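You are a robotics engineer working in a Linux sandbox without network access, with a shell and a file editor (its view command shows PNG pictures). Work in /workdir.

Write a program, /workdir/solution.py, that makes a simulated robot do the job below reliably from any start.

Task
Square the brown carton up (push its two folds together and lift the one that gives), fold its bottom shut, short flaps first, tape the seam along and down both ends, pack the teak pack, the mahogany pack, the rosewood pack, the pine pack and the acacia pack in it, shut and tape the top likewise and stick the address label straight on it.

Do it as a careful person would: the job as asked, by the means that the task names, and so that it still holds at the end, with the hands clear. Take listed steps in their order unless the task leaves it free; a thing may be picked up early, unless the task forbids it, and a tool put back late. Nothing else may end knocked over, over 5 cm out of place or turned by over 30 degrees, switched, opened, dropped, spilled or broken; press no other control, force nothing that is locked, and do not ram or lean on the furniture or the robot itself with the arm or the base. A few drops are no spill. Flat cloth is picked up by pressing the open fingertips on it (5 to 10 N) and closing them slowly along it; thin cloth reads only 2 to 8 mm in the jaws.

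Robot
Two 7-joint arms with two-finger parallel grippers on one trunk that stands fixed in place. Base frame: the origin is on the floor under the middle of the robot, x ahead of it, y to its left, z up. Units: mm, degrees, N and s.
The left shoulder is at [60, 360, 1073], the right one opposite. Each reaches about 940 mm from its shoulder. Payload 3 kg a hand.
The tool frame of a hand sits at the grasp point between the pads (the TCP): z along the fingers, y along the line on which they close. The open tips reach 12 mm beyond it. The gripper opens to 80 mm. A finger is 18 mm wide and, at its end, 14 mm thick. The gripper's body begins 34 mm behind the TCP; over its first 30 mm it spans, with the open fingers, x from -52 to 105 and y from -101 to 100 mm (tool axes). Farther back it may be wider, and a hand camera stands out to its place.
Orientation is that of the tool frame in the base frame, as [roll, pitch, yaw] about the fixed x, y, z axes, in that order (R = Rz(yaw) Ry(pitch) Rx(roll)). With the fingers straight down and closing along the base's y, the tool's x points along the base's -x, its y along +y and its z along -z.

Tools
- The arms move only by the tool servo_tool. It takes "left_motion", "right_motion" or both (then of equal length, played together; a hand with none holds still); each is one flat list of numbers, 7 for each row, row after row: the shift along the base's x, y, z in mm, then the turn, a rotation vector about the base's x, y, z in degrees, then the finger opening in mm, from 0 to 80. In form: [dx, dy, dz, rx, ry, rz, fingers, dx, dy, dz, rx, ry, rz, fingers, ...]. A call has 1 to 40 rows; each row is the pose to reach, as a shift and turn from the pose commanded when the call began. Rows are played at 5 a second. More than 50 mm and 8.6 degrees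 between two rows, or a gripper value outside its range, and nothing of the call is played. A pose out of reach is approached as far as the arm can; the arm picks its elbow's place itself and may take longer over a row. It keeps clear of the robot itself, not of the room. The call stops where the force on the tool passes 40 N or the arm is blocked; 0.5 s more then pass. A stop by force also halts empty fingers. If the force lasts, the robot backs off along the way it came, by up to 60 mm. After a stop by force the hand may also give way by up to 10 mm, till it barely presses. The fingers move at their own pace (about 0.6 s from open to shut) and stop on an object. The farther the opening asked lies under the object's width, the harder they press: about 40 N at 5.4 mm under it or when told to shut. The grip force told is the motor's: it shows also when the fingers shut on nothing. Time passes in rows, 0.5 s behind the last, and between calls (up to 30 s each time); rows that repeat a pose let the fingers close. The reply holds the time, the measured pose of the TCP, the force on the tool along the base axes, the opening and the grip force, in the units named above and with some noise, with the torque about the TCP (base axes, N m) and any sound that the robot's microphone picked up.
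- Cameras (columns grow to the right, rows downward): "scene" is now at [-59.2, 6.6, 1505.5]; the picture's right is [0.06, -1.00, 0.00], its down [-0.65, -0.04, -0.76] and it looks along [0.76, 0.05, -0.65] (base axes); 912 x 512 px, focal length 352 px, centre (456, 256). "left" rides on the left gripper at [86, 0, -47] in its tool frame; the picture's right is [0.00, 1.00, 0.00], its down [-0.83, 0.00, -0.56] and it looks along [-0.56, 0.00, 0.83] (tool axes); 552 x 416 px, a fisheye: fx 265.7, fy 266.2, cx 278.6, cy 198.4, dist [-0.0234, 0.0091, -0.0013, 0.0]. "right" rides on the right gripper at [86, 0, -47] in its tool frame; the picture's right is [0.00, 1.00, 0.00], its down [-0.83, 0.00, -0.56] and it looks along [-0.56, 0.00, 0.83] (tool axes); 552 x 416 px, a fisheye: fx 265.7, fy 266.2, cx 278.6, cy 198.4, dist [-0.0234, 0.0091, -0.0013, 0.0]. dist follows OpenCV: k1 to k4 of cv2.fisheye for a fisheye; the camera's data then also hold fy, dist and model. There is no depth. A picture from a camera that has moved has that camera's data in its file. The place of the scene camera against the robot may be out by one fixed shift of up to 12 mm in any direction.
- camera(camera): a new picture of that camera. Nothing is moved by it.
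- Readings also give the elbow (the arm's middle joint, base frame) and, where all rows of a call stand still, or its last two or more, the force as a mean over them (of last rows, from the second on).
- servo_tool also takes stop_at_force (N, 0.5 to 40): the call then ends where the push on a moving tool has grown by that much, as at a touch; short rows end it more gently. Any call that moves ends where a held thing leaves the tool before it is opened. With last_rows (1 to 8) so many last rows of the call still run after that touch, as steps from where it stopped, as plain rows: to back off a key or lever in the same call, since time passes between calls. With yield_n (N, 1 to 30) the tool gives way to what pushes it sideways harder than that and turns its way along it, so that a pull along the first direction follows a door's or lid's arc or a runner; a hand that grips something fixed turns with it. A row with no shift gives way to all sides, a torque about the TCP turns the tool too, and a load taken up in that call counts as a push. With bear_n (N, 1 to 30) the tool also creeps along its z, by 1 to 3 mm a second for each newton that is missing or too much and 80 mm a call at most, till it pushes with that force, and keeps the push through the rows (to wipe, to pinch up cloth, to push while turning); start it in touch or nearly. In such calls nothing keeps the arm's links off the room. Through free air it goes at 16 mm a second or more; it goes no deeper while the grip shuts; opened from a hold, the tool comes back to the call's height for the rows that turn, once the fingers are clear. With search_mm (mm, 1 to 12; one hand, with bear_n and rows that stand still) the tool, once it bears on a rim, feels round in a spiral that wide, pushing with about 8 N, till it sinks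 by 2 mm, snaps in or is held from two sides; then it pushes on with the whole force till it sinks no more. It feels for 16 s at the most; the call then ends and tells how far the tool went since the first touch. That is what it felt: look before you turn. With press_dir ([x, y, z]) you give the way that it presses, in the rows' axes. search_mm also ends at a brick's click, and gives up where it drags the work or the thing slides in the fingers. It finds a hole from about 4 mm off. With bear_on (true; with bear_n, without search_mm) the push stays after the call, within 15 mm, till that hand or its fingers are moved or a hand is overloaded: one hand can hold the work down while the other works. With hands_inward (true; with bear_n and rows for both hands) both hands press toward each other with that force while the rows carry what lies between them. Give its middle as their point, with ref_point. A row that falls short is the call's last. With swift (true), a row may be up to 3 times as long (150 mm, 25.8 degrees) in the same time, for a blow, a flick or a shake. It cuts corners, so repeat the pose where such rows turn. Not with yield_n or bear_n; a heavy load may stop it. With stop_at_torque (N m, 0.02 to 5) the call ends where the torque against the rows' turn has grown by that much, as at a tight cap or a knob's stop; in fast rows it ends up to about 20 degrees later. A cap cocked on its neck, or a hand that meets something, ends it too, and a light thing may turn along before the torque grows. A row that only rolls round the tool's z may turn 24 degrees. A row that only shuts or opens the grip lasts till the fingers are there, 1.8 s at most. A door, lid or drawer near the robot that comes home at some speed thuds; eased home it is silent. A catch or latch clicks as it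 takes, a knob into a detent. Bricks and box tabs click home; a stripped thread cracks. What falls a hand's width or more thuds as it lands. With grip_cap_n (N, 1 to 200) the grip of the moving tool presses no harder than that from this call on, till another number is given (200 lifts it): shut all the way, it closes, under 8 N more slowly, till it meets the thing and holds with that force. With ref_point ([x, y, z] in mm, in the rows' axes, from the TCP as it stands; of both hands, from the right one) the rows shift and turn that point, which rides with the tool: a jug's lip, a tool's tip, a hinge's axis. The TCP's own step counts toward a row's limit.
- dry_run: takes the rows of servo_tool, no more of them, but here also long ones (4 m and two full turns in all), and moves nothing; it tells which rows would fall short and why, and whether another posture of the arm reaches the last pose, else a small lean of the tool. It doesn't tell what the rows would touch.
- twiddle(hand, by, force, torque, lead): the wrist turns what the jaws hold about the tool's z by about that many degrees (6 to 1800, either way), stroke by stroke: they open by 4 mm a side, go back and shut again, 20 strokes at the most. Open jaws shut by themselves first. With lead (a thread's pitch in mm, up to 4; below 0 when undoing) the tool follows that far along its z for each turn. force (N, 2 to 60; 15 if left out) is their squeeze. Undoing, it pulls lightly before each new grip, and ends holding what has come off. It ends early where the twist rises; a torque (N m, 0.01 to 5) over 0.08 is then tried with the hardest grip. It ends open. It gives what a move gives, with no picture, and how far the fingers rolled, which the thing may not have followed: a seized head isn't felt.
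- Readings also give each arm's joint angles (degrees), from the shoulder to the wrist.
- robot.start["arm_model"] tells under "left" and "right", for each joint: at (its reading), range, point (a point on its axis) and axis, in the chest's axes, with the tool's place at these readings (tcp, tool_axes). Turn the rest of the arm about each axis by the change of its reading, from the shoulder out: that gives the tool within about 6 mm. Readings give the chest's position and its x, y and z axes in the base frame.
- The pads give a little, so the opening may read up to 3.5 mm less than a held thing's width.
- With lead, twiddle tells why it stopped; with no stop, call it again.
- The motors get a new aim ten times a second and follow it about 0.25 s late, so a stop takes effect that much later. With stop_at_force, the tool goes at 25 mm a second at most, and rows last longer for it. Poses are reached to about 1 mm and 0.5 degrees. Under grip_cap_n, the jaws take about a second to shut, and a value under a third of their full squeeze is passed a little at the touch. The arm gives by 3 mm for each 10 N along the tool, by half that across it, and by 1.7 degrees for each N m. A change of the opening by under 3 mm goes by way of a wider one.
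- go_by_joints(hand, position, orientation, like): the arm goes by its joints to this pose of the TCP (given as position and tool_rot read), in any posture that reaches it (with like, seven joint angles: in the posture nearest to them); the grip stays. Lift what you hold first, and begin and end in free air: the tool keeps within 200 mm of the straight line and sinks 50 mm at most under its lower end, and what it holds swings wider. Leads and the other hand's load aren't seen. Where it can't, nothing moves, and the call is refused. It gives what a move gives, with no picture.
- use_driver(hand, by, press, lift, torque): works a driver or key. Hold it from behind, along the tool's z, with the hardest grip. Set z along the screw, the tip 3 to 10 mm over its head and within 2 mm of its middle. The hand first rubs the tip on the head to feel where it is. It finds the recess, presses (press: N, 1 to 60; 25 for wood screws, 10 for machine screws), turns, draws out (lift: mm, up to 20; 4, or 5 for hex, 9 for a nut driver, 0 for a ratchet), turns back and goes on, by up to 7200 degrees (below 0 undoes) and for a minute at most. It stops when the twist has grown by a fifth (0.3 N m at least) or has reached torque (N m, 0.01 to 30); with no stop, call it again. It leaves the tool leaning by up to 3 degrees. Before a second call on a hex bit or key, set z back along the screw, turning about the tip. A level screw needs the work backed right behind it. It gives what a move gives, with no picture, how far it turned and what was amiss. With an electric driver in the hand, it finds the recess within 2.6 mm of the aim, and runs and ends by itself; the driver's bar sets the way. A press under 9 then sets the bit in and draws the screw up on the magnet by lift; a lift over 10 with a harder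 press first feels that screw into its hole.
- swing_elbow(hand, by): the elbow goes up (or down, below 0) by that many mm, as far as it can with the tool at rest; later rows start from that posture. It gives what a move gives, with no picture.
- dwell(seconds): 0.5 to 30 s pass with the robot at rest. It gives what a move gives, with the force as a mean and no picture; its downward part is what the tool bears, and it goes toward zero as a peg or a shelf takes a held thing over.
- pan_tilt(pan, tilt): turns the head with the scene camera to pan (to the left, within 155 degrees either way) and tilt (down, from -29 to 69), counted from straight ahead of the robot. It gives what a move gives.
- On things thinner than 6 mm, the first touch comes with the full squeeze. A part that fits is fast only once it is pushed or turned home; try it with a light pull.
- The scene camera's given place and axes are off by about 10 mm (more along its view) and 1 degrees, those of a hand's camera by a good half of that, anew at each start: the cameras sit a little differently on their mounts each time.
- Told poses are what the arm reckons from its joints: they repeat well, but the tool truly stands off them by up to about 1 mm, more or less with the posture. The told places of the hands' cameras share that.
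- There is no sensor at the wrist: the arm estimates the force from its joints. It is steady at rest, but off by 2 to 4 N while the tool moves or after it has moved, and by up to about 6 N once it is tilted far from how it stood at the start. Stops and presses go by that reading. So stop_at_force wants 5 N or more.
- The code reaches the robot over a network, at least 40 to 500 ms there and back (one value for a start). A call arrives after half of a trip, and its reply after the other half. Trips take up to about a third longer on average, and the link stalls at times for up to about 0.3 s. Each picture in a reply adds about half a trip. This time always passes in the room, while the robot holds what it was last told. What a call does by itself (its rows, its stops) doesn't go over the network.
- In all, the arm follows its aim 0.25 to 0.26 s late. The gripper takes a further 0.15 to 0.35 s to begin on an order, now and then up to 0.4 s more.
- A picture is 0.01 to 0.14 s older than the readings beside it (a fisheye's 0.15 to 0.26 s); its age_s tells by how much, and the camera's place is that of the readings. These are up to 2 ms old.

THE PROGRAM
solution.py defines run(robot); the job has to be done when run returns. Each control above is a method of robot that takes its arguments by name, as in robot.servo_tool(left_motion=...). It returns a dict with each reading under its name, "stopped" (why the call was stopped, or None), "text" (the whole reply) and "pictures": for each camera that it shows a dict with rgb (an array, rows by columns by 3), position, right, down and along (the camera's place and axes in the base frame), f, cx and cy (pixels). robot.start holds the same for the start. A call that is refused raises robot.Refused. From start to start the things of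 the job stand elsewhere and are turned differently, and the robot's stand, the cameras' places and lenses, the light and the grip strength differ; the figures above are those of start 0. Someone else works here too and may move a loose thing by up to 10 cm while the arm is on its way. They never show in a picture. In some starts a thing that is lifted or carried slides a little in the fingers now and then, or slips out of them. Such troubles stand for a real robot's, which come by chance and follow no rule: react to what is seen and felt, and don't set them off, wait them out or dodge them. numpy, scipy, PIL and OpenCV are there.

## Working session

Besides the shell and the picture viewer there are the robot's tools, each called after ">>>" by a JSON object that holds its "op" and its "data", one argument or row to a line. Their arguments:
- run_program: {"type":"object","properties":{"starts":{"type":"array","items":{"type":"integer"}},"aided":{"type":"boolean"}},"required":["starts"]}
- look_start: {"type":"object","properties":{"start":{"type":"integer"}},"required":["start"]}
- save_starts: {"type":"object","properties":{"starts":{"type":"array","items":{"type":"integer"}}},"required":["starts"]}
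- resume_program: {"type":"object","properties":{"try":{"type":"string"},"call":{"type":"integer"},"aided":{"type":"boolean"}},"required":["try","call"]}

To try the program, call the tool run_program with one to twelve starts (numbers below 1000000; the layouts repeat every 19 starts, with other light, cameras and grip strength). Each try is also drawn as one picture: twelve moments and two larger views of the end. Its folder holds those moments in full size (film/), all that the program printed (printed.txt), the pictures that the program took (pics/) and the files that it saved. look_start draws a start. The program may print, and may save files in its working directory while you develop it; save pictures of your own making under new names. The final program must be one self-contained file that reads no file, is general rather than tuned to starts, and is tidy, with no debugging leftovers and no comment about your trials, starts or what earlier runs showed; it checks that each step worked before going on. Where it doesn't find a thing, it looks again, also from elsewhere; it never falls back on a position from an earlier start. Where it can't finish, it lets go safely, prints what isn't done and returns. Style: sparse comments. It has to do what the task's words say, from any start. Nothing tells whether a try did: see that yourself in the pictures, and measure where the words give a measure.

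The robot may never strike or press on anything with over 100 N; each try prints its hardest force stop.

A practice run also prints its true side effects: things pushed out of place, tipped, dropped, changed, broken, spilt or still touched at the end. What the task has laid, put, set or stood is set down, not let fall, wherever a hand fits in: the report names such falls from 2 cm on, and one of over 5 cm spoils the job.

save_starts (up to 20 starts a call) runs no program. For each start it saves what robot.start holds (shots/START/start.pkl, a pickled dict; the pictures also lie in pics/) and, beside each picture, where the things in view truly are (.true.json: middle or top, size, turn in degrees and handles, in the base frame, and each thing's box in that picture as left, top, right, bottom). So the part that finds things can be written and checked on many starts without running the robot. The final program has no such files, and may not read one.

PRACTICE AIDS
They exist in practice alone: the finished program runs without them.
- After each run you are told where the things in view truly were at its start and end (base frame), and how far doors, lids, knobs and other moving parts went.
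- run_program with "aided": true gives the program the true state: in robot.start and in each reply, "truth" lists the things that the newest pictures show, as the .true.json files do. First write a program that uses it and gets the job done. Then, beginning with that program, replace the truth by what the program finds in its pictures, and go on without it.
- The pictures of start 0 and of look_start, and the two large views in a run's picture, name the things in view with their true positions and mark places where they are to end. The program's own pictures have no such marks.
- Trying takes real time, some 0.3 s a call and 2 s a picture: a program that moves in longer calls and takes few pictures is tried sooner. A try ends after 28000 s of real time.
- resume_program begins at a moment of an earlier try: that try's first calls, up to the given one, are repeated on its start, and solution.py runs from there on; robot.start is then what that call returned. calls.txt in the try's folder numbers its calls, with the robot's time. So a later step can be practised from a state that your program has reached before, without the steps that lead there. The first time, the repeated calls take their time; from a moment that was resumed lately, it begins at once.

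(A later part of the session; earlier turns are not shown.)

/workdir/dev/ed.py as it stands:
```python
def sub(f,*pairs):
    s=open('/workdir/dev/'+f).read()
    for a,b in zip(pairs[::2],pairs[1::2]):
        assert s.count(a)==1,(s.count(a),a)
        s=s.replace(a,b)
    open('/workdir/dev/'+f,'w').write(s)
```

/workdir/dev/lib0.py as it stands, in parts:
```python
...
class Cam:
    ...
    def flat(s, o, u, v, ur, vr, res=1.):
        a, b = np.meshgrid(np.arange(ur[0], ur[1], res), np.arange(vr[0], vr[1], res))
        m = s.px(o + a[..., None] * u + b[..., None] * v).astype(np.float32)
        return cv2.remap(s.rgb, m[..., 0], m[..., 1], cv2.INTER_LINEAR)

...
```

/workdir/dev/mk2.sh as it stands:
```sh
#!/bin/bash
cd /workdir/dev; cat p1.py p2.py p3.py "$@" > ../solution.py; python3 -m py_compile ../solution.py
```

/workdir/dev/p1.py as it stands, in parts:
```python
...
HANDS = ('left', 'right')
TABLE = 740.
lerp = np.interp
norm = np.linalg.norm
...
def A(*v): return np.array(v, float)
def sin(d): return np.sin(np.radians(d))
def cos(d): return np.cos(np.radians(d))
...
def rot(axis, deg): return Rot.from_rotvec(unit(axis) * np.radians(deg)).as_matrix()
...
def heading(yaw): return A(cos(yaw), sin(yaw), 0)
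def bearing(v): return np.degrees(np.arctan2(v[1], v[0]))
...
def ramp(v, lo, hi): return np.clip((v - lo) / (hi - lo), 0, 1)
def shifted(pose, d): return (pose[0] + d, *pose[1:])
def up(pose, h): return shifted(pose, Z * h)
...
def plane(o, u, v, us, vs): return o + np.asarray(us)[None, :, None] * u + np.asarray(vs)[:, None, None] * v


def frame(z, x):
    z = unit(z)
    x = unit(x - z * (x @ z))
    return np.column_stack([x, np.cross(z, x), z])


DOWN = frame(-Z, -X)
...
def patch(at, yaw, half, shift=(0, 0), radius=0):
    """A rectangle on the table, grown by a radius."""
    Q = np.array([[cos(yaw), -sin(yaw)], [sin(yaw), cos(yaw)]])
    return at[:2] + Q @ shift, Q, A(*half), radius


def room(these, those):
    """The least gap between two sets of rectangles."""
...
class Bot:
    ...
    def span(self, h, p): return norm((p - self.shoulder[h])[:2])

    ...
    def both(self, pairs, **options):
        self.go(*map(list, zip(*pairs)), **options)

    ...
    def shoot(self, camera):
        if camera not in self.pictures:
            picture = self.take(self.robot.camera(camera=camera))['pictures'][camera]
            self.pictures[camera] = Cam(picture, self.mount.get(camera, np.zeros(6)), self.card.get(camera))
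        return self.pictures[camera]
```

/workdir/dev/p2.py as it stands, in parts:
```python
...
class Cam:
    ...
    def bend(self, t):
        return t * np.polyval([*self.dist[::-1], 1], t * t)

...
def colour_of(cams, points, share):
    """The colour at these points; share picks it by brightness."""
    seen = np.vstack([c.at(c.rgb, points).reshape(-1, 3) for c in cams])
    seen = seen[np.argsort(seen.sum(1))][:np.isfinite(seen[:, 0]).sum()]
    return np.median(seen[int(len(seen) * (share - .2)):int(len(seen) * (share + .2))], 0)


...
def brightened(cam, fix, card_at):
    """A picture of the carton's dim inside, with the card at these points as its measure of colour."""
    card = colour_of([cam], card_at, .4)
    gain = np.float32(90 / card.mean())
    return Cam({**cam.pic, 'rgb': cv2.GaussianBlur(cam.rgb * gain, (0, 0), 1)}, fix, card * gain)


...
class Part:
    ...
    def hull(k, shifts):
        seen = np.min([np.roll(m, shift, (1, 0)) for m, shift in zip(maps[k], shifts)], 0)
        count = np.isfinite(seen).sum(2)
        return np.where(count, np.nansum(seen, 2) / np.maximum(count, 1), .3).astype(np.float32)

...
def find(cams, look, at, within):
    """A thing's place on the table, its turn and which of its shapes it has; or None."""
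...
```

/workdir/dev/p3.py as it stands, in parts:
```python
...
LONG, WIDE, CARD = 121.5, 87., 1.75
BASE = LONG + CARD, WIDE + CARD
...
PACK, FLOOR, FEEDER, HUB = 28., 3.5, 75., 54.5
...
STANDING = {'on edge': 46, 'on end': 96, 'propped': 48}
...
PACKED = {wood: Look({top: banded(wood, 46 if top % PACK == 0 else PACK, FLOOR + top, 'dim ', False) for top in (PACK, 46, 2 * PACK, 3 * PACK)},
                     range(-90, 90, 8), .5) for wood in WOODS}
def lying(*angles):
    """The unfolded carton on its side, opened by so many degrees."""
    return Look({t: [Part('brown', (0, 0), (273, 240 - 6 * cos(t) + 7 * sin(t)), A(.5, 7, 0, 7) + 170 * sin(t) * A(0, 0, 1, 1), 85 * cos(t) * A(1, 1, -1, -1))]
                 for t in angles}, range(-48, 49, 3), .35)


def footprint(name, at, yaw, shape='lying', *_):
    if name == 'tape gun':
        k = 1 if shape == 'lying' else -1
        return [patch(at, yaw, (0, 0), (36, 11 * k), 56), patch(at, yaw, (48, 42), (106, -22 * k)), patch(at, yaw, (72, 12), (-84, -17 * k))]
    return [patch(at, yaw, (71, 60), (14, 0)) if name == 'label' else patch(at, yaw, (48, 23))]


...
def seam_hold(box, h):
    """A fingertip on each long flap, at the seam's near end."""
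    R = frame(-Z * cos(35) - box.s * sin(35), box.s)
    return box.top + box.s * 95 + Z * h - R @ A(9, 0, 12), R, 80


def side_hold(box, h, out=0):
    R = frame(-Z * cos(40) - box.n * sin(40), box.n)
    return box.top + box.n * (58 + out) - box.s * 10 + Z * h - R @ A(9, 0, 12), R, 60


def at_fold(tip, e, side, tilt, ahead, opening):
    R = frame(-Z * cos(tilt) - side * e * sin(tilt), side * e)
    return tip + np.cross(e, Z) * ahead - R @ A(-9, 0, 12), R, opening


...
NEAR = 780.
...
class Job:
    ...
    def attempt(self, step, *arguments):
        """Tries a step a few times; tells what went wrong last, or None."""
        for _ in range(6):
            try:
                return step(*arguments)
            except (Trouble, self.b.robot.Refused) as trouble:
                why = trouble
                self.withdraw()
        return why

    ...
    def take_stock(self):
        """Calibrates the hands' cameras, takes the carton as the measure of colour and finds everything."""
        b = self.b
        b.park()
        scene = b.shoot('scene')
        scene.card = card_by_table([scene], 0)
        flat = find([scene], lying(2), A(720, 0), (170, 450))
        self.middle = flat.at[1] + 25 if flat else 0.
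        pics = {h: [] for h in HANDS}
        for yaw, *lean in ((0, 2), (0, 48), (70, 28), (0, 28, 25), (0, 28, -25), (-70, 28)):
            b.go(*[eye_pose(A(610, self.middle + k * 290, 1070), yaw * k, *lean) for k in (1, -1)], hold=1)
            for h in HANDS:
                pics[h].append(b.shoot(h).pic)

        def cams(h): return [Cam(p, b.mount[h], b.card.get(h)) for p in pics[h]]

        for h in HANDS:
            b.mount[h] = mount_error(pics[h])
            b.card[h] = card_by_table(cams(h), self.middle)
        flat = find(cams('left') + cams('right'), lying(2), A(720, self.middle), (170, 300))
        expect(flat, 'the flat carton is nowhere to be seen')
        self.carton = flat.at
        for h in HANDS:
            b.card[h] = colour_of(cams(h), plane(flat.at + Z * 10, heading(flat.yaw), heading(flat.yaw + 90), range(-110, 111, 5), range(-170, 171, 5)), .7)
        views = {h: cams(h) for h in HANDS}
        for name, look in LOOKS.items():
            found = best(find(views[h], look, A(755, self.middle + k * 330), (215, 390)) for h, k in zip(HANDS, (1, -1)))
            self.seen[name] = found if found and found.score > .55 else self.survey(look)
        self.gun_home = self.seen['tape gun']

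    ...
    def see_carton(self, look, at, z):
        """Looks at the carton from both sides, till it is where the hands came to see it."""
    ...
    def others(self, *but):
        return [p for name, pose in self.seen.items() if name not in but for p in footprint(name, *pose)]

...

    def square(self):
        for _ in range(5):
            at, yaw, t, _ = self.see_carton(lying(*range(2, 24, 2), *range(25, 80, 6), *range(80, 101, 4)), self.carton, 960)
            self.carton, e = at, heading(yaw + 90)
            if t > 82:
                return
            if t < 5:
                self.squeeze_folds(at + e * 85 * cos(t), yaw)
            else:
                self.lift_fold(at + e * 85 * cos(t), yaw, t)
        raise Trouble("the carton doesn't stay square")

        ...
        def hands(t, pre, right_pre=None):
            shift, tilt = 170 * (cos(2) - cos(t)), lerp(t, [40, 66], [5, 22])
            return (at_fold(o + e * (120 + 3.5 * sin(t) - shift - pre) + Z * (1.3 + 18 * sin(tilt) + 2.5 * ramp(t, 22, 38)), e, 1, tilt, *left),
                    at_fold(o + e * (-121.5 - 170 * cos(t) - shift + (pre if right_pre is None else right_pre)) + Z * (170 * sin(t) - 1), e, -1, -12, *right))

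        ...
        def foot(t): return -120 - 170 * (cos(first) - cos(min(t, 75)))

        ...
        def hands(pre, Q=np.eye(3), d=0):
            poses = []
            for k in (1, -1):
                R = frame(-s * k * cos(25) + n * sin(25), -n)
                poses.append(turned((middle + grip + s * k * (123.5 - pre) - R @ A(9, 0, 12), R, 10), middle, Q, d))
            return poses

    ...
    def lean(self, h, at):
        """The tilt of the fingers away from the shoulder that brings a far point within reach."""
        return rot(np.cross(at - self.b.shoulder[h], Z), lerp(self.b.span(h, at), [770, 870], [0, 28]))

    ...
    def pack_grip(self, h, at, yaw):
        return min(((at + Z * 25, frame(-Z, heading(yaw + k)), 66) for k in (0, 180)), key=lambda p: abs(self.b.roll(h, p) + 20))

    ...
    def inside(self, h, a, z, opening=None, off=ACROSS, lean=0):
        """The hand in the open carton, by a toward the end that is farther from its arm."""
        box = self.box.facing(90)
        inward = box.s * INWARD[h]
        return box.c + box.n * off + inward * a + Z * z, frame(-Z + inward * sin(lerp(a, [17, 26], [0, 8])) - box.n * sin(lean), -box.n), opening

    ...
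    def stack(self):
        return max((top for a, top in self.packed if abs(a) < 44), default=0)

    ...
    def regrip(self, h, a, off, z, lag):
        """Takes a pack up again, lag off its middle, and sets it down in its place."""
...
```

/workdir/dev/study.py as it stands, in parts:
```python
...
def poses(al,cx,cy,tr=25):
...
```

View /workdir/pics/m.png

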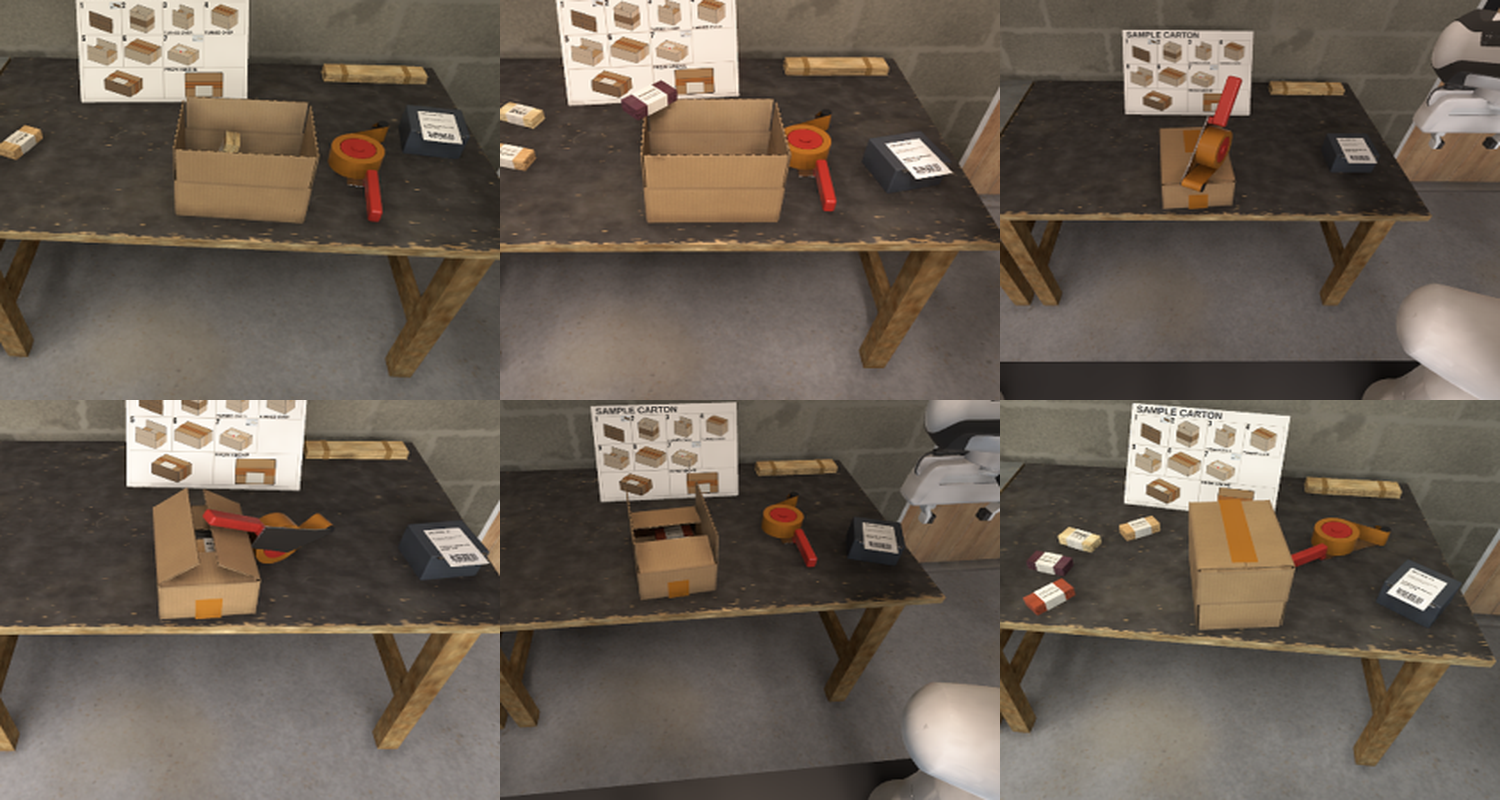

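```bash
cd /workdir/dev; python3 - <<'E'
from ed import sub
sub('p3.py', "except (Trouble, self.b.robot.Refused) as trouble:", "except (Trouble, ValueError, self.b.robot.Refused) as trouble:")
E
./mk2.sh; python3 - <<'E'
import ast, re, collections
src=open('/workdir/solution.py').read(); t=ast.parse(src)
loads=collections.Counter()
for n in ast.walk(t):
    if isinstance(n,ast.Name) and isinstance(n.ctx,ast.Load): loads[n.id]+=1
    if isinstance(n,ast.Attribute) and isinstance(n.ctx,ast.Load): loads[n.attr]+=1
for n in ast.walk(t):
    if isinstance(n,(ast.FunctionDef,ast.ClassDef)) and not loads[n.name] and not n.name.startswith('__'): print('unused def',n.name)
    if isinstance(n,ast.Attribute) and isinstance(n.ctx,ast.Store) and not loads[n.attr]: print('unused attr',n.attr)
    if isinstance(n,ast.Name) and isinstance(n.ctx,ast.Store) and not loads[n.id] and n.id!='_': print('unused name',n.id,n.lineno)
    if isinstance(n,ast.FunctionDef):
        used={m.id for m in ast.walk(n) if isinstance(m,ast.Name) and isinstance(m.ctx,ast.Load)}
        for m in ast.walk(n):
            if isinstance(m,ast.Name) and isinstance(m.ctx,ast.Store) and m.id not in used and m.id!='_': print('unused local',n.name,m.id)
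        for a in n.args.args:
            if a.arg not in used and a.arg not in('self','_'): print('unused arg',n.name,a.arg)
L=src.split('\n'); print(len(L),'lines; >140:',sum(len(l)>140 for l in L),'max',max(map(len,L)), '>120:', sum(len(l)>120 for l in L))
print([l.strip() for l in L if '#' in l])
print(re.findall(r'print\(.*|open\(.*|truth',src))
E
```

```text
unused def run
1550 lines; >140: 34 max 163 >120: 93
['# Geometry. A pose is (place, axes, finger opening).', '# The robot', "for h in self.since_stop.keys() & poses.keys():  # After a stop, the robot's aim is the mean of the readings in free air.", '# Seeing', '# The things', '# The job', "ACROSS, PLAY = 26.5, (22, 31)  # How far past the open carton's middle the hand fits in.", '# Finding', '# Setting the carton up', '# Turning it', '# Shutting it', '# Taping', '# Packing', '# Labelling', "if not find([b.shoot('right')], LOOKS['label'], self.seen['label'].at, 20):  # It clings to a finger."]
["print(name, at, yaw, shape='lying', *_):", 'print(name, *pose)]', "print('tape gun', gun.at + self.gun_shift(gun, []), *gun[1:])", "print('label', *self.seen['label']) + walls", "print('tape gun', gun.at + d, *gun[1:]), tall)) * d.any()", "print('label', *self.seen['label']) + self.box.base) > 5", "print(f'Stopped: {why}. Not done:', '; '.join(name for name, *_ in steps[k:]))", "print('The carton is packed, taped and labelled.')"]
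```

```bash
cd /workdir/dev; python3 -c "import black" 2>&1 | tail -1; cat > wrap.py <<'E'
import tokenize, io, ast, sys
W=120
def once(src, skip):
    lines=src.split('\n'); stack=[]; cands={}; prev=None
    for t in tokenize.generate_tokens(io.StringIO(src).readline):
        r,c=t.start
        if stack and prev and prev.end[0]==r and c>prev.end[1] and t.type!=tokenize.COMMENT:
            kind=0 if t.string=='for' else 1 if prev.string==',' else 1.5 if t.string in('if','else') else 2 if t.string in('and','or') else 3 if t.string in '+-' and t.type==tokenize.OP and t.line[t.end[1]]==' ' else None
            if kind is not None and not (prev.string==',' and in_for[-1]): cands.setdefault(r,[]).append((len(stack),kind,c,stack[-1]))
        if t.type==tokenize.OP and t.string in '([{':
            stack.append(c+1 if t.line[c+1:].strip() else len(t.line)-len(t.line.lstrip())+4); in_for.append(False)
        elif t.type==tokenize.OP and t.string in ')]}': stack.pop(); in_for.pop()
        elif stack and t.string in('for','lambda'): in_for[-1]=True
        elif stack and t.string in('in',':'): in_for[-1]=False
        prev=t
    for i,l in enumerate(lines):
        if len(l)>W and l not in skip:
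            ok=[(d*1.6+k+abs(c-95)/40+ind/40,c,ind) for d,k,c,ind in cands.get(i+1,[]) if c-1<=W and ind+len(l)-c<=W and c-ind>12]
            if not ok: skip.add(l); continue
            _,c,ind=min(ok)
            lines[i:i+1]=[l[:c].rstrip(),' '*ind+l[c:]]
            return '\n'.join(lines)
for f in sys.argv[1:]:
    src=old=open(f).read(); skip=set(); in_for=[]
    while (new:=once(src,skip)): src=new
    assert ast.dump(ast.parse(src))==ast.dump(ast.parse(old))
    open(f,'w').write(src)
    for l in skip: print(f,len(l),l)
E
for k in 1 2 3; do cp p$k.py p$k.b9; done; cp ../solution.py /tmp/before.py; python3 wrap.py p1.py p2.py p3.py; for k in 1 2 3; do diff p$k.b9 p$k.py | grep '^>' | cut -c3-; done
```

```text
ModuleNotFoundError: No module named 'black'
p1.py 130             return a[0] + (b[0] - a[0]) * t, Rot.from_rotvec(sa + (sb - sa) * t).as_matrix() @ DOWN @ rot(Z, ta + twist * t), b[2]
p1.py 129         for h in self.since_stop.keys() & poses.keys():  # After a stop, the robot's aim is the mean of the readings in free air.
p2.py 130     """A block or disc of one colour in its thing's axes, given by sections: their heights above the table and sideways shifts."""
p2.py 125     """A picture with its camera; fix corrects the mount in its own axes (mm, degrees), card is the carton's colour in it."""
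p2.py 123         return (np.hypot(u, v) < 268) & (v < 170) & ((v < 78) | (np.abs(u) < 45) | (np.abs(u) > 215)) | (self.dist is None)
p3.py 134         """Looks for a pack in the carton and, as far as the hand gets at it, sets it in its place; laid is where it was let go of."""
p3.py 163         turn = max(range(-75, 76, 25), key=lambda t: min(15, room([patch(p, out + t, (75, 101), (-25, 0)) for p in (hub, hub + by)], self.box.base)) - abs(t) / 10)
p3.py 134         """Sets the label's lower end on a long flap, lays it down and holds it with one finger while the other comes off the glue."""
p3.py 149             return o + f * ahead + e * (at - 170 * cos(t)) + Z * (3.5 + 170 * sin(t)) + u * (touch + pre) - v * (9 + down) - R @ A(0, -30, 12), R, 60
p3.py 122         """Lifts the gun by its handle's end, so that it swings down in a light grip, turns it and lays it down hub up."""
p3.py 124         """Presses the right hand on a face till the arm gives by that much; tells how far past the pose its aim then is."""
p3.py 128         """Which hand takes the pack, whereto it is drawn first if it lies badly, and where the carton has to stand for that."""
p3.py 136         """The first two packs go to the carton's ends, the others on a stack between them: that leaves the short flaps room to bend."""
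p3.py 121         """Takes the carton by its end walls and turns it a quarter away from the robot; middle and to are the walls'."""
        self.shoulder = {h: self.last['chest position']
                         + A(*self.last['arm_model'][h]['point'][0]) @ np.array(self.last['chest axes'])
        r, g, b = np.moveaxis(np.log((cv2.GaussianBlur(self.rgb.astype(np.float32), (0, 0), .6) + 8) / (self.card + 8)),
                              2, 0)
        return cv2.remap(image, uv, None, cv2.INTER_LINEAR,
                         borderValue=(np.nan,) * 4).reshape(P.shape[:-1] + image.shape[2:])
                fit = cv2.matchTemplate(maps[j][v - m:v + m + 1, u - m:u + m + 1],
                                        maps[i][v - 11:v + 12, u - 11:u + 12], cv2.TM_CCOEFF_NORMED)
            return np.concatenate([(cs[i].on(uv[:, 0], level) - cs[j].on(uv[:, 1], level))[:, :2].ravel()
                                   for i, j, uv in pairs] + [x / A(10, 10, 10, 1, 1, 1)])
    return (colour_of(cams, plane(A(570, y, TABLE), X, Y, range(0, 320, 5), range(-450, 450, 5)),
                      .3) + 8) * A(2.6, 2.3, 1.8) - 8
    **dict.fromkeys(('dim pine', 'dim acacia'),
                    lambda l, a, b: ramp(b + .24 * l, .05, .12) * ramp(l, 0, .3) * ramp(b, .24, .14)),
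        self.corners = np.array([A(*(self.at + self.half * k), 0) + section for k in ring
                                 for section in self.sections + [Z * TABLE] * solid])
    maps = [[np.dstack([c.at(c.like(p.colour), plane(A(at[0], at[1], s[2]), X, Y, xs, ys)) for c in cams])
             for s in p.sections] for p in parts]
            scores.append(cv2.matchTemplate(hull(k, shifts), (inside / inside.sum()
                                                              - ring / ring.sum()).astype(np.float32), cv2.TM_CCORR))
    maps = [(c, p, np.dstack([cv2.GaussianBlur(c.rgb.astype(np.float32), (0, 0), .7), c.like(p.colour)]))
            for c in cams for p in parts]
                        rows.append(A(*out[:2], np.cross(point, out)[2] * np.pi / 180,
                                      weight @ steps[k + 4:k + 9] / weight.sum() * size) / size)
        fit = least_squares(lambda x: np.r_[rows[:, :3] @ x - rows[:, 3], x / 10], np.zeros(3),
                            loss='cauchy', f_scale=within / 5)
    rough = sorted(((*search(cams, parts, at, within, look.yaws), shape) for shape, parts in look.shapes.items()),
                   key=lambda r: -r[0])
    return [Part(light + colour, (u, 0), (size, width), height, solid=solid)
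            for colour, u, size in ((wood, -35.5, 25), ('white', 0, 47), (wood, 35.5, 25))]
    part.corners = np.array([A(u + radius * cos(t), v, TABLE + z + radius * sin(t))
                             for t in range(0, 360, 15) for v in (-24, 24)])
    'tape gun': Look({'lying': [Part('red', (-89, -17.5), (130, 22), (16, 42)),
                                Part('red', (35.5, 9.5), (76, 76), HUB, disc=True)]}, range(-180, 180, 5), .5),
                 Look({'flipped': [Part('red', (-98, 17.5), (112, 22), (8, 30)), Part('red', (35, -36), (52, 18), 52)]},
                      range(-180, 180, 5), .55),
                 Look({'on edge': [wheel(37, 56, 55.5), wheel(114, 149, 14), Part('red', (-112, 0), (64, 30), 32)]},
                      range(108, 253, 6), .27)],
    **{wood: [Look({'lying': banded(wood, 46, PACK), 'on edge': banded(wood, PACK, 46),
                    'propped': banded(wood, 46, 48, solid=False)}, range(-90, 90, 8), .4),
PACKED = {wood: Look({top: banded(wood, 46 if top % PACK == 0 else PACK, FLOOR + top, 'dim ', False)
                      for top in (PACK, 46, 2 * PACK, 3 * PACK)},
    return Look({t: [Part('brown', (0, 0), (273, 240 - 6 * cos(t) + 7 * sin(t)),
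                          A(.5, 7, 0, 7) + 170 * sin(t) * A(0, 0, 1, 1), 85 * cos(t) * A(1, 1, -1, -1))]
        return [patch(at, yaw, (0, 0), (36, 11 * k), 56), patch(at, yaw, (48, 42), (106, -22 * k)),
                patch(at, yaw, (72, 12), (-84, -17 * k))]
            b.card[h] = colour_of(cams(h), plane(flat.at + Z * 10, heading(flat.yaw),
                                                 heading(flat.yaw + 90), range(-110, 111, 5), range(-170, 171, 5)), .7)
            found = best(find(views[h], look, A(755, self.middle + k * 330), (215, 390))
                         for h, k in zip(HANDS, (1, -1)))
            b.reach(SAFE, **{h: eye_pose(b.nearer(h, A(x, self.middle + k * y, 1130), 650), yaw * k, 0)
                             for h, k in zip(HANDS, (1, -1))})
            at, yaw, t, _ = self.see_carton(lying(*range(2, 24, 2), *range(25, 80, 6), *range(80, 101, 4)),
                                            self.carton, 960)
            return max(0, 15 - room([patch(at, yaw, (opening / 2 + 20, 17), (ahead, 0))],
                                    self.others())) + (abs(ahead) - opening) / 20
            return (at_fold(o + e * (120 + 3.5 * sin(t) - shift - pre)
                            + Z * (1.3 + 18 * sin(tilt) + 2.5 * ramp(t, 22, 38)), e, 1, tilt, *left),
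                    at_fold(o + e * (-121.5 - 170 * cos(t) - shift + (pre if right_pre is None else right_pre))
                            + Z * (170 * sin(t) - 1), e, -1, -12, *right))
        b.both([hands(t, lerp(t, [4, 10, 22], [16, 9, 3])) for t in (3, 4, 5, 6, 7, 8, 10, 12, *range(15, 67, 3))],
               hold=1)
        b.both([hands(t, lerp(t, [12, 30], [-8, 0]), 0)
                for t in range(62, 9, -4)] + [[up(p, z) for p in hands(10, -8, -6)] for z in (0, 70)])
            return at_fold(o + e * (foot(t) + 240 * cos(rise) + 3.5 * sin(t + rise) - pre - 4 * sin(tilt))
                           + Z * (3 + 240 * sin(rise)), e, 1, tilt, *fingers)
            touch = -3.5 * sin(wall) + (9 - 3.5 * cos(wall)) * .21 if wall < 78 else max((9 * cos(wall)
                                                                                          - 3.5) / sin(wall), -9.2)
            return corner(foot(t), t, lerp(t, [25, 75, 88, 100], [0, 12, 12, 0]), pre,
                          lerp(t, [75, 88, 110, 130], [1, 7, 5, 3]) if down is None else down)
        b.both([(left(t, pre), right(t, pre)) for t in np.linspace(first, 88, 28)[1:]
                for pre in [lerp(t, [6, 12, 25, 80, 92], [4, 6, 3, 2.5, 1])]], hold=1)
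            expect((b.give('left') - b.give('right')) @ unit(b.pos('left') - b.pos('right')) > 7,
                   "the carton isn't between the hands")
            b.mv('left', *[turned(up(pinch, 1), box.c, rot(Z, (yaw - box.yaw) * t), (to - box.c) * t)[:2]
                           for t in np.linspace(0, 1, n)], hold=1)
                b.both([hands(4.5, t)
                        for t in np.linspace(0, 1, int(abs(turn) / 6 + norm(self.place - box.c) / 15) + 2)], hold=1)
            return [(box.rim + k * box.s * (LONG - a + 54) + box.n * 26 + Z * (h + 12), frame(-Z, -box.n), 80)
                    for k in (1, -1)]
        both([(-6, 56), *map(touch, (*range(0, 130, 6), *np.linspace(130, most, 8))),
              touch(most) + press / 2, touch(most) + press], hold=2)
                poses.append((box.rim + Z * 3.5 + n * WIDE + along * d + out * (CARD + 9 * abs(R[:, 0] @ out) - pre)
                              - R[:, 2] * 12, R, 60))
            beyond = max(0, self.b.span('right', hand + d) - NEAR,
                         self.b.span('right', gun.at + d) - 835) + max(0, 590 - (gun.at + d)[0])
            return norm(d) + 6 * (max(0, 8 - free) + beyond) + 9 * max(0, 5 - room(footprint('tape gun', gun.at + d,
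                                                                                             *gun[1:]), tall)) * d.any()
            b.mv('right', (on_gun(gun, -90, -17.5, 200),), (on_gun(gun, -40, -17.5, length + 25),),
                 (nose - X * 60 + Z * (length + 25),), step=15)
            b.mv('right', *[(nose + rot(Y, -t) @ A(29 * ramp(t, 5, 45), 0, length),
                             rot(Y, lerp(t, [10, 90], [-25, 0])) @ Q @ pose[1]) for t in range(10, 91, 5)],
        b.mv('right', (roller + Z * 10,), (A(roller[0], min(roller[1], to[1]), roller[2] + 10),),
             hand(to + Z * 159, 180, 0), step=12)
        b.mv('right', *[hand(to + Z * (149 * cos(t) + 29 * sin(t) + 6), 180 + t / 3, t) for t in range(5, 61, 5)],
             hold=1)
            end_free = room([patch(end, gun.yaw, (35, 101))],
                            footprint('label', *self.seen['label']) + self.box.base) > 5
            b.mv('left', seam_hold(box, 5), shifted(seam_hold(box, 40), box.s * 25),
                 shifted(seam_hold(box, 60), box.s * 30 + box.n * 150),
            b.mv('right', *[roller(BASE[0] + r * sin(a), r * cos(a), -10 - 80 * a / 90) for a in (0, 22, 45, 68, 90)],
                 roller(BASE[0] + r, -9, -90))
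                b.mv('right', shifted(b.aim['right'], box.s * 30), roller(end + 22, 45, -28),
                     shifted(roller(40, 55, -25), -box.n * 110))
                self.seen['tape gun'] = home._replace(at=b.pos('right') * FLAT + X * (130 if hung else 40) + Z * TABLE,
                                                      yaw=180 * hung)
        self.b.reach(box.top[2] + 110, left=PARK['left'],
                     right=eye_pose(box.top + box.s * 250 + Z * 190, SEAM - 180, -8))
        return all(np.mean(yellow[:, 1:3].min(1) - yellow[:, ::3].mean(1) > .12) > .85
                   for line in lines for yellow in [cam.at(cam.tint[2], line)])
        return min(((at + Z * 25, frame(-Z, heading(yaw + k)), 66) for k in (0, 180)),
                   key=lambda p: abs(self.b.roll(h, p) + 20))
        return [patch(at, facing, half, (shift, 0))
                for half, shift in (((32, 102 + more), 0), ((80, 40 + more), 27))] + \
        for c in [box.c] + sorted((A(x, y, TABLE) for x in (645, 675) for y in range(-160, 321, 20)),
                                  key=lambda c: norm(c - box.c)):
                if not moved or room([patch(p, 90, BASE) for p in np.linspace(c, box.c, 6, endpoint=False)],
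                                     others) > min(10, room(box.base, others)):
            if c is not None and (shape in STANDING or self.b.span(h, at) < NEAR + 8
                                  and room([patch(at, yaw, (10, 48))], others) > 0):
            return [(to, [(R, [patch(p, out, (60 + back, wide), (-back, 0)) for p in (at, to)
                               for back, wide in ((far / 3, 102), (far * 1.35, 80))])])
        leaning = {facing: frame(-Z * cos(18) - heading(facing) * sin(18), heading(facing))
                   for facing in range(0, 360, 90)}
        return [(to, [(R, [q for p in (at, to) for q in self.hand_room(h, p + heading(facing) * 20, facing)])
                      for facing, R in leaning.items()
                      if all(b.span(h, p + heading(facing) * 90) < NEAR and abs(b.roll(h, (p, R)) + 45) < 150
                             for p in (at, to))])
            return min(room([patch(lands, yaw, (48, height / 2))], self.others(wood) + self.box.base),
                       lands[0] - 600, NEAR - b.span(h, lands) + 60)
        R = self.lean(h, max(at, at + side * (30 + height * .6),
                             key=lambda p: b.span(h, p))) @ self.pack_grip(h, at, yaw)[1]
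            return at + side * (28 - 7 * cos(t)
                                + height * sin(t)) + Z * (7 * sin(t) + height * cos(t) + z) - R[:, 2] * 12, R, 0
            return {h: eye_pose(self.b.nearer(h, at + Z * 310, min(660, self.b.span(h, at) - 110)),
                                bearing(at - self.b.shoulder[h]), 0)}
        return box.c + box.n * off + inward * a + Z * z, frame(-Z + inward * sin(lerp(a, [17, 26], [0, 8]))
                                                               - box.n * sin(lean), -box.n), opening
        self.b.mv(h, inside(0, 146, off=12, lean=6), inside(0, 146, off=33, lean=6),
                  inside(0, 118, off=31, lean=3), step=5, stop_at_force=12)
            b.mv(h, *[inside(on, z, np.clip(2 * (reach - 14 - abs(on)), 0, opening))
                      for opening in (20, 40, 60, 72, 80)], hold=2)
        cam = brightened(b.shoot(h), b.mount[h],
                         plane(box.c + Z * 7, box.s, box.n, range(-115, 116, 5), range(-20, 81, 5)))
                laid = self.regrip(h, np.clip(along, -21, 26), off, max(34, FLOOR + top - 3),
                                   n - off) or found._replace(score=0)
                beside = room([patch(at, yaw, (48, 23))],
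                              [patch(inside(-19 if end > 0 else 26, 0)[0], box.yaw, (14, 9))]) > 2
        b.mv('right', *[dab(a, w, z) for a in (-40, 0, 40) for w in (0, 24, -24)
                        for z in (8, 8, 4, 1, -2, -3, -3, 3, 8)])
            return label_grip(at + Z * (FEEDER + z) - heading(yaw) * back, heading(yaw), pitch,
                              *fingers(at, yaw), opening)
        b.mv('right', *map(scoop, range(-5, 41, 5)),
             *[scoop(42, opening) for opening in (26, 20, 20, 14, 14, 9, 9, 4, 4, 4, 0)], hold=3)
            return label_grip(tip + (u * sin(pitch) + Z * cos(pitch)) * (opening / 2 - pull),
                              u, pitch, side, skew, opening)
        b.mv('right', *[peel(85, opening) for opening in range(4, 37, 4)],
             *[peel(a, 36) for a in (85, 85, *range(76, 12, -9))])
```

```bash
cd /workdir/dev; python3 - <<'E'
from ed import sub
sub('p1.py',
"""        self.shoulder = {h: self.last['chest position']
                         + A(*self.last['arm_model'][h]['point'][0]) @ np.array(self.last['chest axes'])
                         for h in HANDS}
""", """        chest, axes = self.last['chest position'], np.array(self.last['chest axes'])
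        self.shoulder = {h: chest + A(*self.last['arm_model'][h]['point'][0]) @ axes for h in HANDS}
""",
"""            return a[0] + (b[0] - a[0]) * t, Rot.from_rotvec(sa + (sb - sa) * t).as_matrix() @ DOWN @ rot(Z, ta + twist * t), b[2]
""", """            R = Rot.from_rotvec(sa + (sb - sa) * t).as_matrix() @ DOWN @ rot(Z, ta + twist * t)
            return a[0] + (b[0] - a[0]) * t, R, b[2]
""",
"""        for h in self.since_stop.keys() & poses.keys():  # After a stop, the robot's aim is the mean of the readings in free air.
""", """        for h in self.since_stop.keys() & poses.keys():  # After a stop, the aim is the mean pose read in free air.
""")
sub('p2.py',
'"""A block or disc of one colour in its thing\'s axes, given by sections: their heights above the table and sideways shifts."""',
'"""A block or disc of one colour in its thing\'s axes; its sections have heights and sideways shifts."""',
'"""A picture with its camera; fix corrects the mount in its own axes (mm, degrees), card is the carton\'s colour in it."""',
'"""A picture with its camera; fix corrects the mount (mm, degrees), card is the carton\'s colour in it."""',
"""        return (np.hypot(u, v) < 268) & (v < 170) & ((v < 78) | (np.abs(u) < 45) | (np.abs(u) > 215)) | (self.dist is None)
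""", """        past_fingers = (v < 78) | (np.abs(u) < 45) | (np.abs(u) > 215)
        return (np.hypot(u, v) < 268) & (v < 170) & past_fingers | (self.dist is None)
""",
"""        r, g, b = np.moveaxis(np.log((cv2.GaussianBlur(self.rgb.astype(np.float32), (0, 0), .6) + 8) / (self.card + 8)),
                              2, 0)
""", """        smooth = cv2.GaussianBlur(self.rgb.astype(np.float32), (0, 0), .6)
        r, g, b = np.moveaxis(np.log((smooth + 8) / (self.card + 8)), 2, 0)
""",
"""        return cv2.remap(image, uv, None, cv2.INTER_LINEAR,
                         borderValue=(np.nan,) * 4).reshape(P.shape[:-1] + image.shape[2:])
""", """        values = cv2.remap(image, uv, None, cv2.INTER_LINEAR, borderValue=(np.nan,) * 4)
        return values.reshape(P.shape[:-1] + image.shape[2:])
""",
"""    return (colour_of(cams, plane(A(570, y, TABLE), X, Y, range(0, 320, 5), range(-450, 450, 5)),
                      .3) + 8) * A(2.6, 2.3, 1.8) - 8
""", """    table = colour_of(cams, plane(A(570, y, TABLE), X, Y, range(0, 320, 5), range(-450, 450, 5)), .3)
    return (table + 8) * A(2.6, 2.3, 1.8) - 8
""",
"""            scores.append(cv2.matchTemplate(hull(k, shifts), (inside / inside.sum()
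                                                              - ring / ring.sum()).astype(np.float32), cv2.TM_CCORR))
""", """            template = (inside / inside.sum() - ring / ring.sum()).astype(np.float32)
            scores.append(cv2.matchTemplate(hull(k, shifts), template, cv2.TM_CCORR))
""")
sub('p3.py',
'"""Looks for a pack in the carton and, as far as the hand gets at it, sets it in its place; laid is where it was let go of."""',
'"""Looks for a pack in the carton and sets it right if the hand gets at it; laid is where it was let go of."""',
"""        turn = max(range(-75, 76, 25), key=lambda t: min(15, room([patch(p, out + t, (75, 101), (-25, 0)) for p in (hub, hub + by)], self.box.base)) - abs(t) / 10)
""", """
        def free(turn):
            return room([patch(p, out + turn, (75, 101), (-25, 0)) for p in (hub, hub + by)], self.box.base)
        turn = max(range(-75, 76, 25), key=lambda t: min(15, free(t)) - abs(t) / 10)
""",
'"""Sets the label\'s lower end on a long flap, lays it down and holds it with one finger while the other comes off the glue."""',
'"""Lays the label on a long flap and holds it down with one finger while the other comes off the glue."""',
"""            touch = -3.5 * sin(wall) + (9 - 3.5 * cos(wall)) * .21 if wall < 78 else max((9 * cos(wall)
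                                                                                          - 3.5) / sin(wall), -9.2)
            return o + f * ahead + e * (at - 170 * cos(t)) + Z * (3.5 + 170 * sin(t)) + u * (touch + pre) - v * (9 + down) - R @ A(0, -30, 12), R, 60
""", """            if wall < 78:
                touch = -3.5 * sin(wall) + (9 - 3.5 * cos(wall)) * .21
            else:
                touch = max((9 * cos(wall) - 3.5) / sin(wall), -9.2)
            fold = o + f * ahead + e * (at - 170 * cos(t)) + Z * (3.5 + 170 * sin(t))
            return fold + u * (touch + pre) - v * (9 + down) - R @ A(0, -30, 12), R, 60
""",
'"""Lifts the gun by its handle\'s end, so that it swings down in a light grip, turns it and lays it down hub up."""',
'"""Lets the gun swing down in a light grip on its handle\'s end, turns it and lays it down hub up."""',
'"""Presses the right hand on a face till the arm gives by that much; tells how far past the pose its aim then is."""',
'"""Presses the right hand on a face till the arm gives by that much; tells how far past the pose it aims."""',
'"""Which hand takes the pack, whereto it is drawn first if it lies badly, and where the carton has to stand for that."""',
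'"""Which hand takes the pack, whereto it is drawn first if it lies badly, and where the carton then stands."""',
'"""The first two packs go to the carton\'s ends, the others on a stack between them: that leaves the short flaps room to bend."""',
'"""Two packs go to the ends, the others on a stack between them: that leaves the short flaps room to bend."""',
'"""Takes the carton by its end walls and turns it a quarter away from the robot; middle and to are the walls\'."""',
'"""Takes the carton by its end walls and tips it a quarter turn away; middle and to are the walls\' middle."""',
"""            b.card[h] = colour_of(cams(h), plane(flat.at + Z * 10, heading(flat.yaw),
                                                 heading(flat.yaw + 90), range(-110, 111, 5), range(-170, 171, 5)), .7)
""", """            b.card[h] = colour_of(cams(h), face, .7)
""",
"""        self.carton = flat.at
        for h in HANDS:
""", """        self.carton, ahead, across = flat.at, heading(flat.yaw), heading(flat.yaw + 90)
        face = plane(flat.at + Z * 10, ahead, across, range(-110, 111, 5), range(-170, 171, 5))
        for h in HANDS:
""",
"""            at, yaw, t, _ = self.see_carton(lying(*range(2, 24, 2), *range(25, 80, 6), *range(80, 101, 4)),
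                                            self.carton, 960)
""", """            at, yaw, t, _ = self.see_carton(look, self.carton, 960)
""",
"""    def square(self):
""", """    def square(self):
        look = lying(*range(2, 24, 2), *range(25, 80, 6), *range(80, 101, 4))
""",
"""            return max(0, 15 - room([patch(at, yaw, (opening / 2 + 20, 17), (ahead, 0))],
                                    self.others())) + (abs(ahead) - opening) / 20
""", """            free = room([patch(at, yaw, (opening / 2 + 20, 17), (ahead, 0))], self.others())
            return max(0, 15 - free) + (abs(ahead) - opening) / 20
""",
"""            return (at_fold(o + e * (120 + 3.5 * sin(t) - shift - pre)
                            + Z * (1.3 + 18 * sin(tilt) + 2.5 * ramp(t, 22, 38)), e, 1, tilt, *left),
                    at_fold(o + e * (-121.5 - 170 * cos(t) - shift + (pre if right_pre is None else right_pre))
                            + Z * (170 * sin(t) - 1), e, -1, -12, *right))
""", """            right_pre = pre if right_pre is None else right_pre
            low = o + e * (120 + 3.5 * sin(t) - shift - pre) + Z * (1.3 + 18 * sin(tilt) + 2.5 * ramp(t, 22, 38))
            rising = o + e * (-121.5 - 170 * cos(t) - shift + right_pre) + Z * (170 * sin(t) - 1)
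            return at_fold(low, e, 1, tilt, *left), at_fold(rising, e, -1, -12, *right)
""",
"""        b.both([hands(t, lerp(t, [4, 10, 22], [16, 9, 3])) for t in (3, 4, 5, 6, 7, 8, 10, 12, *range(15, 67, 3))],
               hold=1)
""", """        b.both([hands(t, lerp(t, [4, 10, 22], [16, 9, 3])) for t in (*range(3, 9), 10, *range(12, 67, 3))], hold=1)
""",
"""        b.both([hands(t, lerp(t, [12, 30], [-8, 0]), 0)
                for t in range(62, 9, -4)] + [[up(p, z) for p in hands(10, -8, -6)] for z in (0, 70)])
""", """        back = [hands(t, lerp(t, [12, 30], [-8, 0]), 0) for t in range(62, 9, -4)]
        b.both(back + [[up(p, z) for p in hands(10, -8, -6)] for z in (0, 70)])
""",
"""            return at_fold(o + e * (foot(t) + 240 * cos(rise) + 3.5 * sin(t + rise) - pre - 4 * sin(tilt))
                           + Z * (3 + 240 * sin(rise)), e, 1, tilt, *fingers)
""", """            along = foot(t) + 240 * cos(rise) + 3.5 * sin(t + rise) - pre - 4 * sin(tilt)
            return at_fold(o + e * along + Z * (3 + 240 * sin(rise)), e, 1, tilt, *fingers)
""",
"""                b.both([hands(4.5, t)
                        for t in np.linspace(0, 1, int(abs(turn) / 6 + norm(self.place - box.c) / 15) + 2)], hold=1)
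""", """                rows = int(abs(turn) / 6 + norm(self.place - box.c) / 15) + 2
                b.both([hands(4.5, t) for t in np.linspace(0, 1, rows)], hold=1)
""",
"""                poses.append((box.rim + Z * 3.5 + n * WIDE + along * d + out * (CARD + 9 * abs(R[:, 0] @ out) - pre)
                              - R[:, 2] * 12, R, 60))
""", """                tip = box.rim + Z * 3.5 + n * WIDE + along * d + out * (CARD + 9 * abs(R[:, 0] @ out) - pre)
                poses.append((tip - R[:, 2] * 12, R, 60))
""",
"""            beyond = max(0, self.b.span('right', hand + d) - NEAR,
                         self.b.span('right', gun.at + d) - 835) + max(0, 590 - (gun.at + d)[0])
            return norm(d) + 6 * (max(0, 8 - free) + beyond) + 9 * max(0, 5 - room(footprint('tape gun', gun.at + d,
                                                                                             *gun[1:]), tall)) * d.any()
""", """            beyond = max(0, self.b.span('right', hand + d) - NEAR, self.b.span('right', gun.at + d) - 835)
            beyond += max(0, 590 - (gun.at + d)[0])
            crowded = max(0, 5 - room(footprint('tape gun', gun.at + d, *gun[1:]), tall)) * d.any()
            return norm(d) + 6 * (max(0, 8 - free) + beyond) + 9 * crowded
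""",
"""            end_free = room([patch(end, gun.yaw, (35, 101))],
                            footprint('label', *self.seen['label']) + self.box.base) > 5
""", """            tall = footprint('label', *self.seen['label']) + self.box.base
            end_free = room([patch(end, gun.yaw, (35, 101))], tall) > 5
""",
"""                 shifted(seam_hold(box, 60), box.s * 30 + box.n * 150),
                 side_hold(box, 50, 45), side_hold(box, 8), step=30)
""", """                 shifted(seam_hold(box, 60), box.s * 30 + box.n * 150), side_hold(box, 50, 45), side_hold(box, 8),
                 step=30)
""",
"""        return [patch(at, facing, half, (shift, 0))
                for half, shift in (((32, 102 + more), 0), ((80, 40 + more), 27))] + \\
               [patch(at, bearing(at - self.b.shoulder[h]), (100, 58), (-45, 0))]
""", """        return [patch(at, facing, (32, 102 + more)), patch(at, facing, (80, 40 + more), (27, 0)),
                patch(at, bearing(at - self.b.shoulder[h]), (100, 58), (-45, 0))]
""",
"""        for c in [box.c] + sorted((A(x, y, TABLE) for x in (645, 675) for y in range(-160, 321, 20)),
                                  key=lambda c: norm(c - box.c)):
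""", """        places = [A(x, y, TABLE) for x in (645, 675) for y in range(-160, 321, 20)]
        for c in [box.c] + sorted(places, key=lambda c: norm(c - box.c)):
""",
"""                if not moved or room([patch(p, 90, BASE) for p in np.linspace(c, box.c, 6, endpoint=False)],
                                     others) > min(10, room(box.base, others)):
""", """                way = [patch(p, 90, BASE) for p in np.linspace(c, box.c, 6, endpoint=False)]
                if not moved or room(way, others) > min(10, room(box.base, others)):
""",
"""            if c is not None and (shape in STANDING or self.b.span(h, at) < NEAR + 8
                                  and room([patch(at, yaw, (10, 48))], others) > 0):
""", """            handy = self.b.span(h, at) < NEAR + 8 and room([patch(at, yaw, (10, 48))], others) > 0
            if c is not None and (shape in STANDING or handy):
""",
"""            return [(to, [(R, [patch(p, out, (60 + back, wide), (-back, 0)) for p in (at, to)
                               for back, wide in ((far / 3, 102), (far * 1.35, 80))])])
                    for to in places]
""", """            arm = (far / 3, 102), (far * 1.35, 80)
            return [(to, [(R, [patch(p, out, (60 + back, wide), (-back, 0)) for p in (at, to) for back, wide in arm])])
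                    for to in places]
""",
"""        R = self.lean(h, max(at, at + side * (30 + height * .6),
                             key=lambda p: b.span(h, p))) @ self.pack_grip(h, at, yaw)[1]
""", """        farthest = max(at, at + side * (30 + height * .6), key=lambda p: b.span(h, p))
        R = self.lean(h, farthest) @ self.pack_grip(h, at, yaw)[1]
""",
"""            return at + side * (28 - 7 * cos(t)
                                + height * sin(t)) + Z * (7 * sin(t) + height * cos(t) + z) - R[:, 2] * 12, R, 0
""", """            edge = at + side * (28 - 7 * cos(t) + height * sin(t)) + Z * (7 * sin(t) + height * cos(t) + z)
            return edge - R[:, 2] * 12, R, 0
""",
"""        return box.c + box.n * off + inward * a + Z * z, frame(-Z + inward * sin(lerp(a, [17, 26], [0, 8]))
                                                               - box.n * sin(lean), -box.n), opening
""", """        R = frame(-Z + inward * sin(lerp(a, [17, 26], [0, 8])) - box.n * sin(lean), -box.n)
        return box.c + box.n * off + inward * a + Z * z, R, opening
""",
"""        cam = brightened(b.shoot(h), b.mount[h],
                         plane(box.c + Z * 7, box.s, box.n, range(-115, 116, 5), range(-20, 81, 5)))
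        found = find([cam], PACKED[wood], box.c, (70, 105))
""", """        floor = plane(box.c + Z * 7, box.s, box.n, range(-115, 116, 5), range(-20, 81, 5))
        found = find([brightened(b.shoot(h), b.mount[h], floor)], PACKED[wood], box.c, (70, 105))
""",
"""                laid = self.regrip(h, np.clip(along, -21, 26), off, max(34, FLOOR + top - 3),
                                   n - off) or found._replace(score=0)
""", """                laid = self.regrip(h, np.clip(along, -21, 26), off, max(34, FLOOR + top - 3), n - off)
                laid = laid or found._replace(score=0)
""",
"""                beside = room([patch(at, yaw, (48, 23))],
                              [patch(inside(-19 if end > 0 else 26, 0)[0], box.yaw, (14, 9))]) > 2
""", """                fingers = patch(inside(-19 if end > 0 else 26, 0)[0], box.yaw, (14, 9))
                beside = room([patch(at, yaw, (48, 23))], [fingers]) > 2
""")
E
./mk2.sh; awk 'length>120' ../solution.py; wc -l ../solution.py; cat scan2.py | head -70
```

```text
1632 ../solution.py
# mock scan of the whole Job with stubbed perception (dev only)
import sys; sys.path.insert(0,'/workdir/dev')
from mock import Mock
import pickle
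for f in ('p1','p2','p3'): exec(open('/workdir/dev/%s.py'%f).read())
np.set_printoptions(precision=0, suppress=True, linewidth=200)
LAY=pickle.load(open('/workdir/dev/layouts.pkl','rb'))
def margins(m,i0=0):
    w={}
    for t,q in m.trace[i0:]:
        for h in HANDS:
            a=m.arm[h]; d=np.minimum(q[h]-a.lo,a.hi-q[h]); d[3]=min(q[h][3]-30,174-q[h][3])
            if d.min()<w.get(h,(99,))[0]: w[h]=(int(d.min()),'q%d'%(d.argmin()+1))
    return w
_expect=expect
def expect(ok,why):
    if 'out of reach' in why: _expect(ok,why)
class C: pic=None; card=None; tint=[0,0,0]
C.at=lambda s,im,P: np.zeros(P.shape[:2])
Bot.shoot=lambda b,c: C()
Bot.holds=lambda b,h: b.aim[h][2]==0
Bot.gap=lambda b,h: 22
Job.bear=lambda j,pose,n,g: (j.b.mv('right',shifted(pose,-n*g),step=3,hold=2),g)[1]
brightened=lambda *a: None
mount_error=lambda p: np.zeros(6); card_by_table=colour_of=lambda *a: None; Cam=lambda *a: None
W={}
_sq,_lf=Job.squeeze_folds,Job.lift_fold
def sq(j,o,yaw): _sq(j,o,yaw); W['t']=REST; W['o']=o-heading(yaw+90)*170*(cos(2)-cos(10))
def lf(j,o,yaw,t): _lf(j,o,yaw,t); W['t']=92; W['o']=j.carton
Job.squeeze_folds,Job.lift_fold=sq,lf
REST=49
def find(cams,look,at,within):
    shapes=look[0]; j=W['job']; name=next((n for n,v in LOOKS.items() if v[0] is shapes),None) or next((n for n,v in FALLEN.items() if v[0][0] is shapes),None)
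    if any(look is v for v in PACKED.values()): return None
    if name is None:
        if 'stuck' in shapes:
            W['stuck']=not W.get('stuck',True)
            if not W['stuck']: return None
        if 'stuck' in shapes or 3 in shapes and 85 in shapes: return Found(j.box.c,j.box.yaw,0,.7)
        yaw=W['lay']['flat carton'][1]
        return Found(W['o']-heading(yaw+90)*85*cos(W['t']),yaw,W['t'],.7)
    return j.seen[name] if name in j.seen else Found(*W['lay'][name],'lying',.7)
def scan(n,only=None,verbose=False):
    m=Mock(n); j=Job(m); W['job']=j; lay=W['lay']={k:(A(v[0][0],v[0][1],TABLE),v[1]) for k,v in LAY[n].items()}
    if 'tape gun' not in lay: lay['tape gun']=(A(739,-276,TABLE),-7) if n==0 else (A(750,lay['flat carton'][0][1]-370,TABLE),0)
    W['t']=2; W['o']=lay['flat carton'][0]
    out=[]; W['m']=m; W['spans']=[]
    for name,step,*a in j.steps():
        i0,b0,t0=len(m.trace),len(m.bad),m.t
        try: step(*a)
        except Trouble as e: out.append('%s TROUBLE %s'%(name,e)); j.seen.pop(a[0] if a else '',None)
        W['spans'].append((name,i0,len(m.trace)))
        w=margins(m,i0); low={h:v for h,v in w.items() if v[0]<6}
        if low or len(m.bad)>b0 or verbose: out.append('  %s %.0fs %s %s'%(name,m.t-t0,low,m.bad[b0:b0+1]+m.bad[-1:] if len(m.bad)>b0 else ''))
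    print('L%d t=%.0f place'%(n,m.t),j.place[:2]); print('\n'.join(out)); sys.stdout.flush()
if __name__=='__main__':
    for n in map(int,sys.argv[1:]): scan(n,verbose=len(sys.argv)==2)
```

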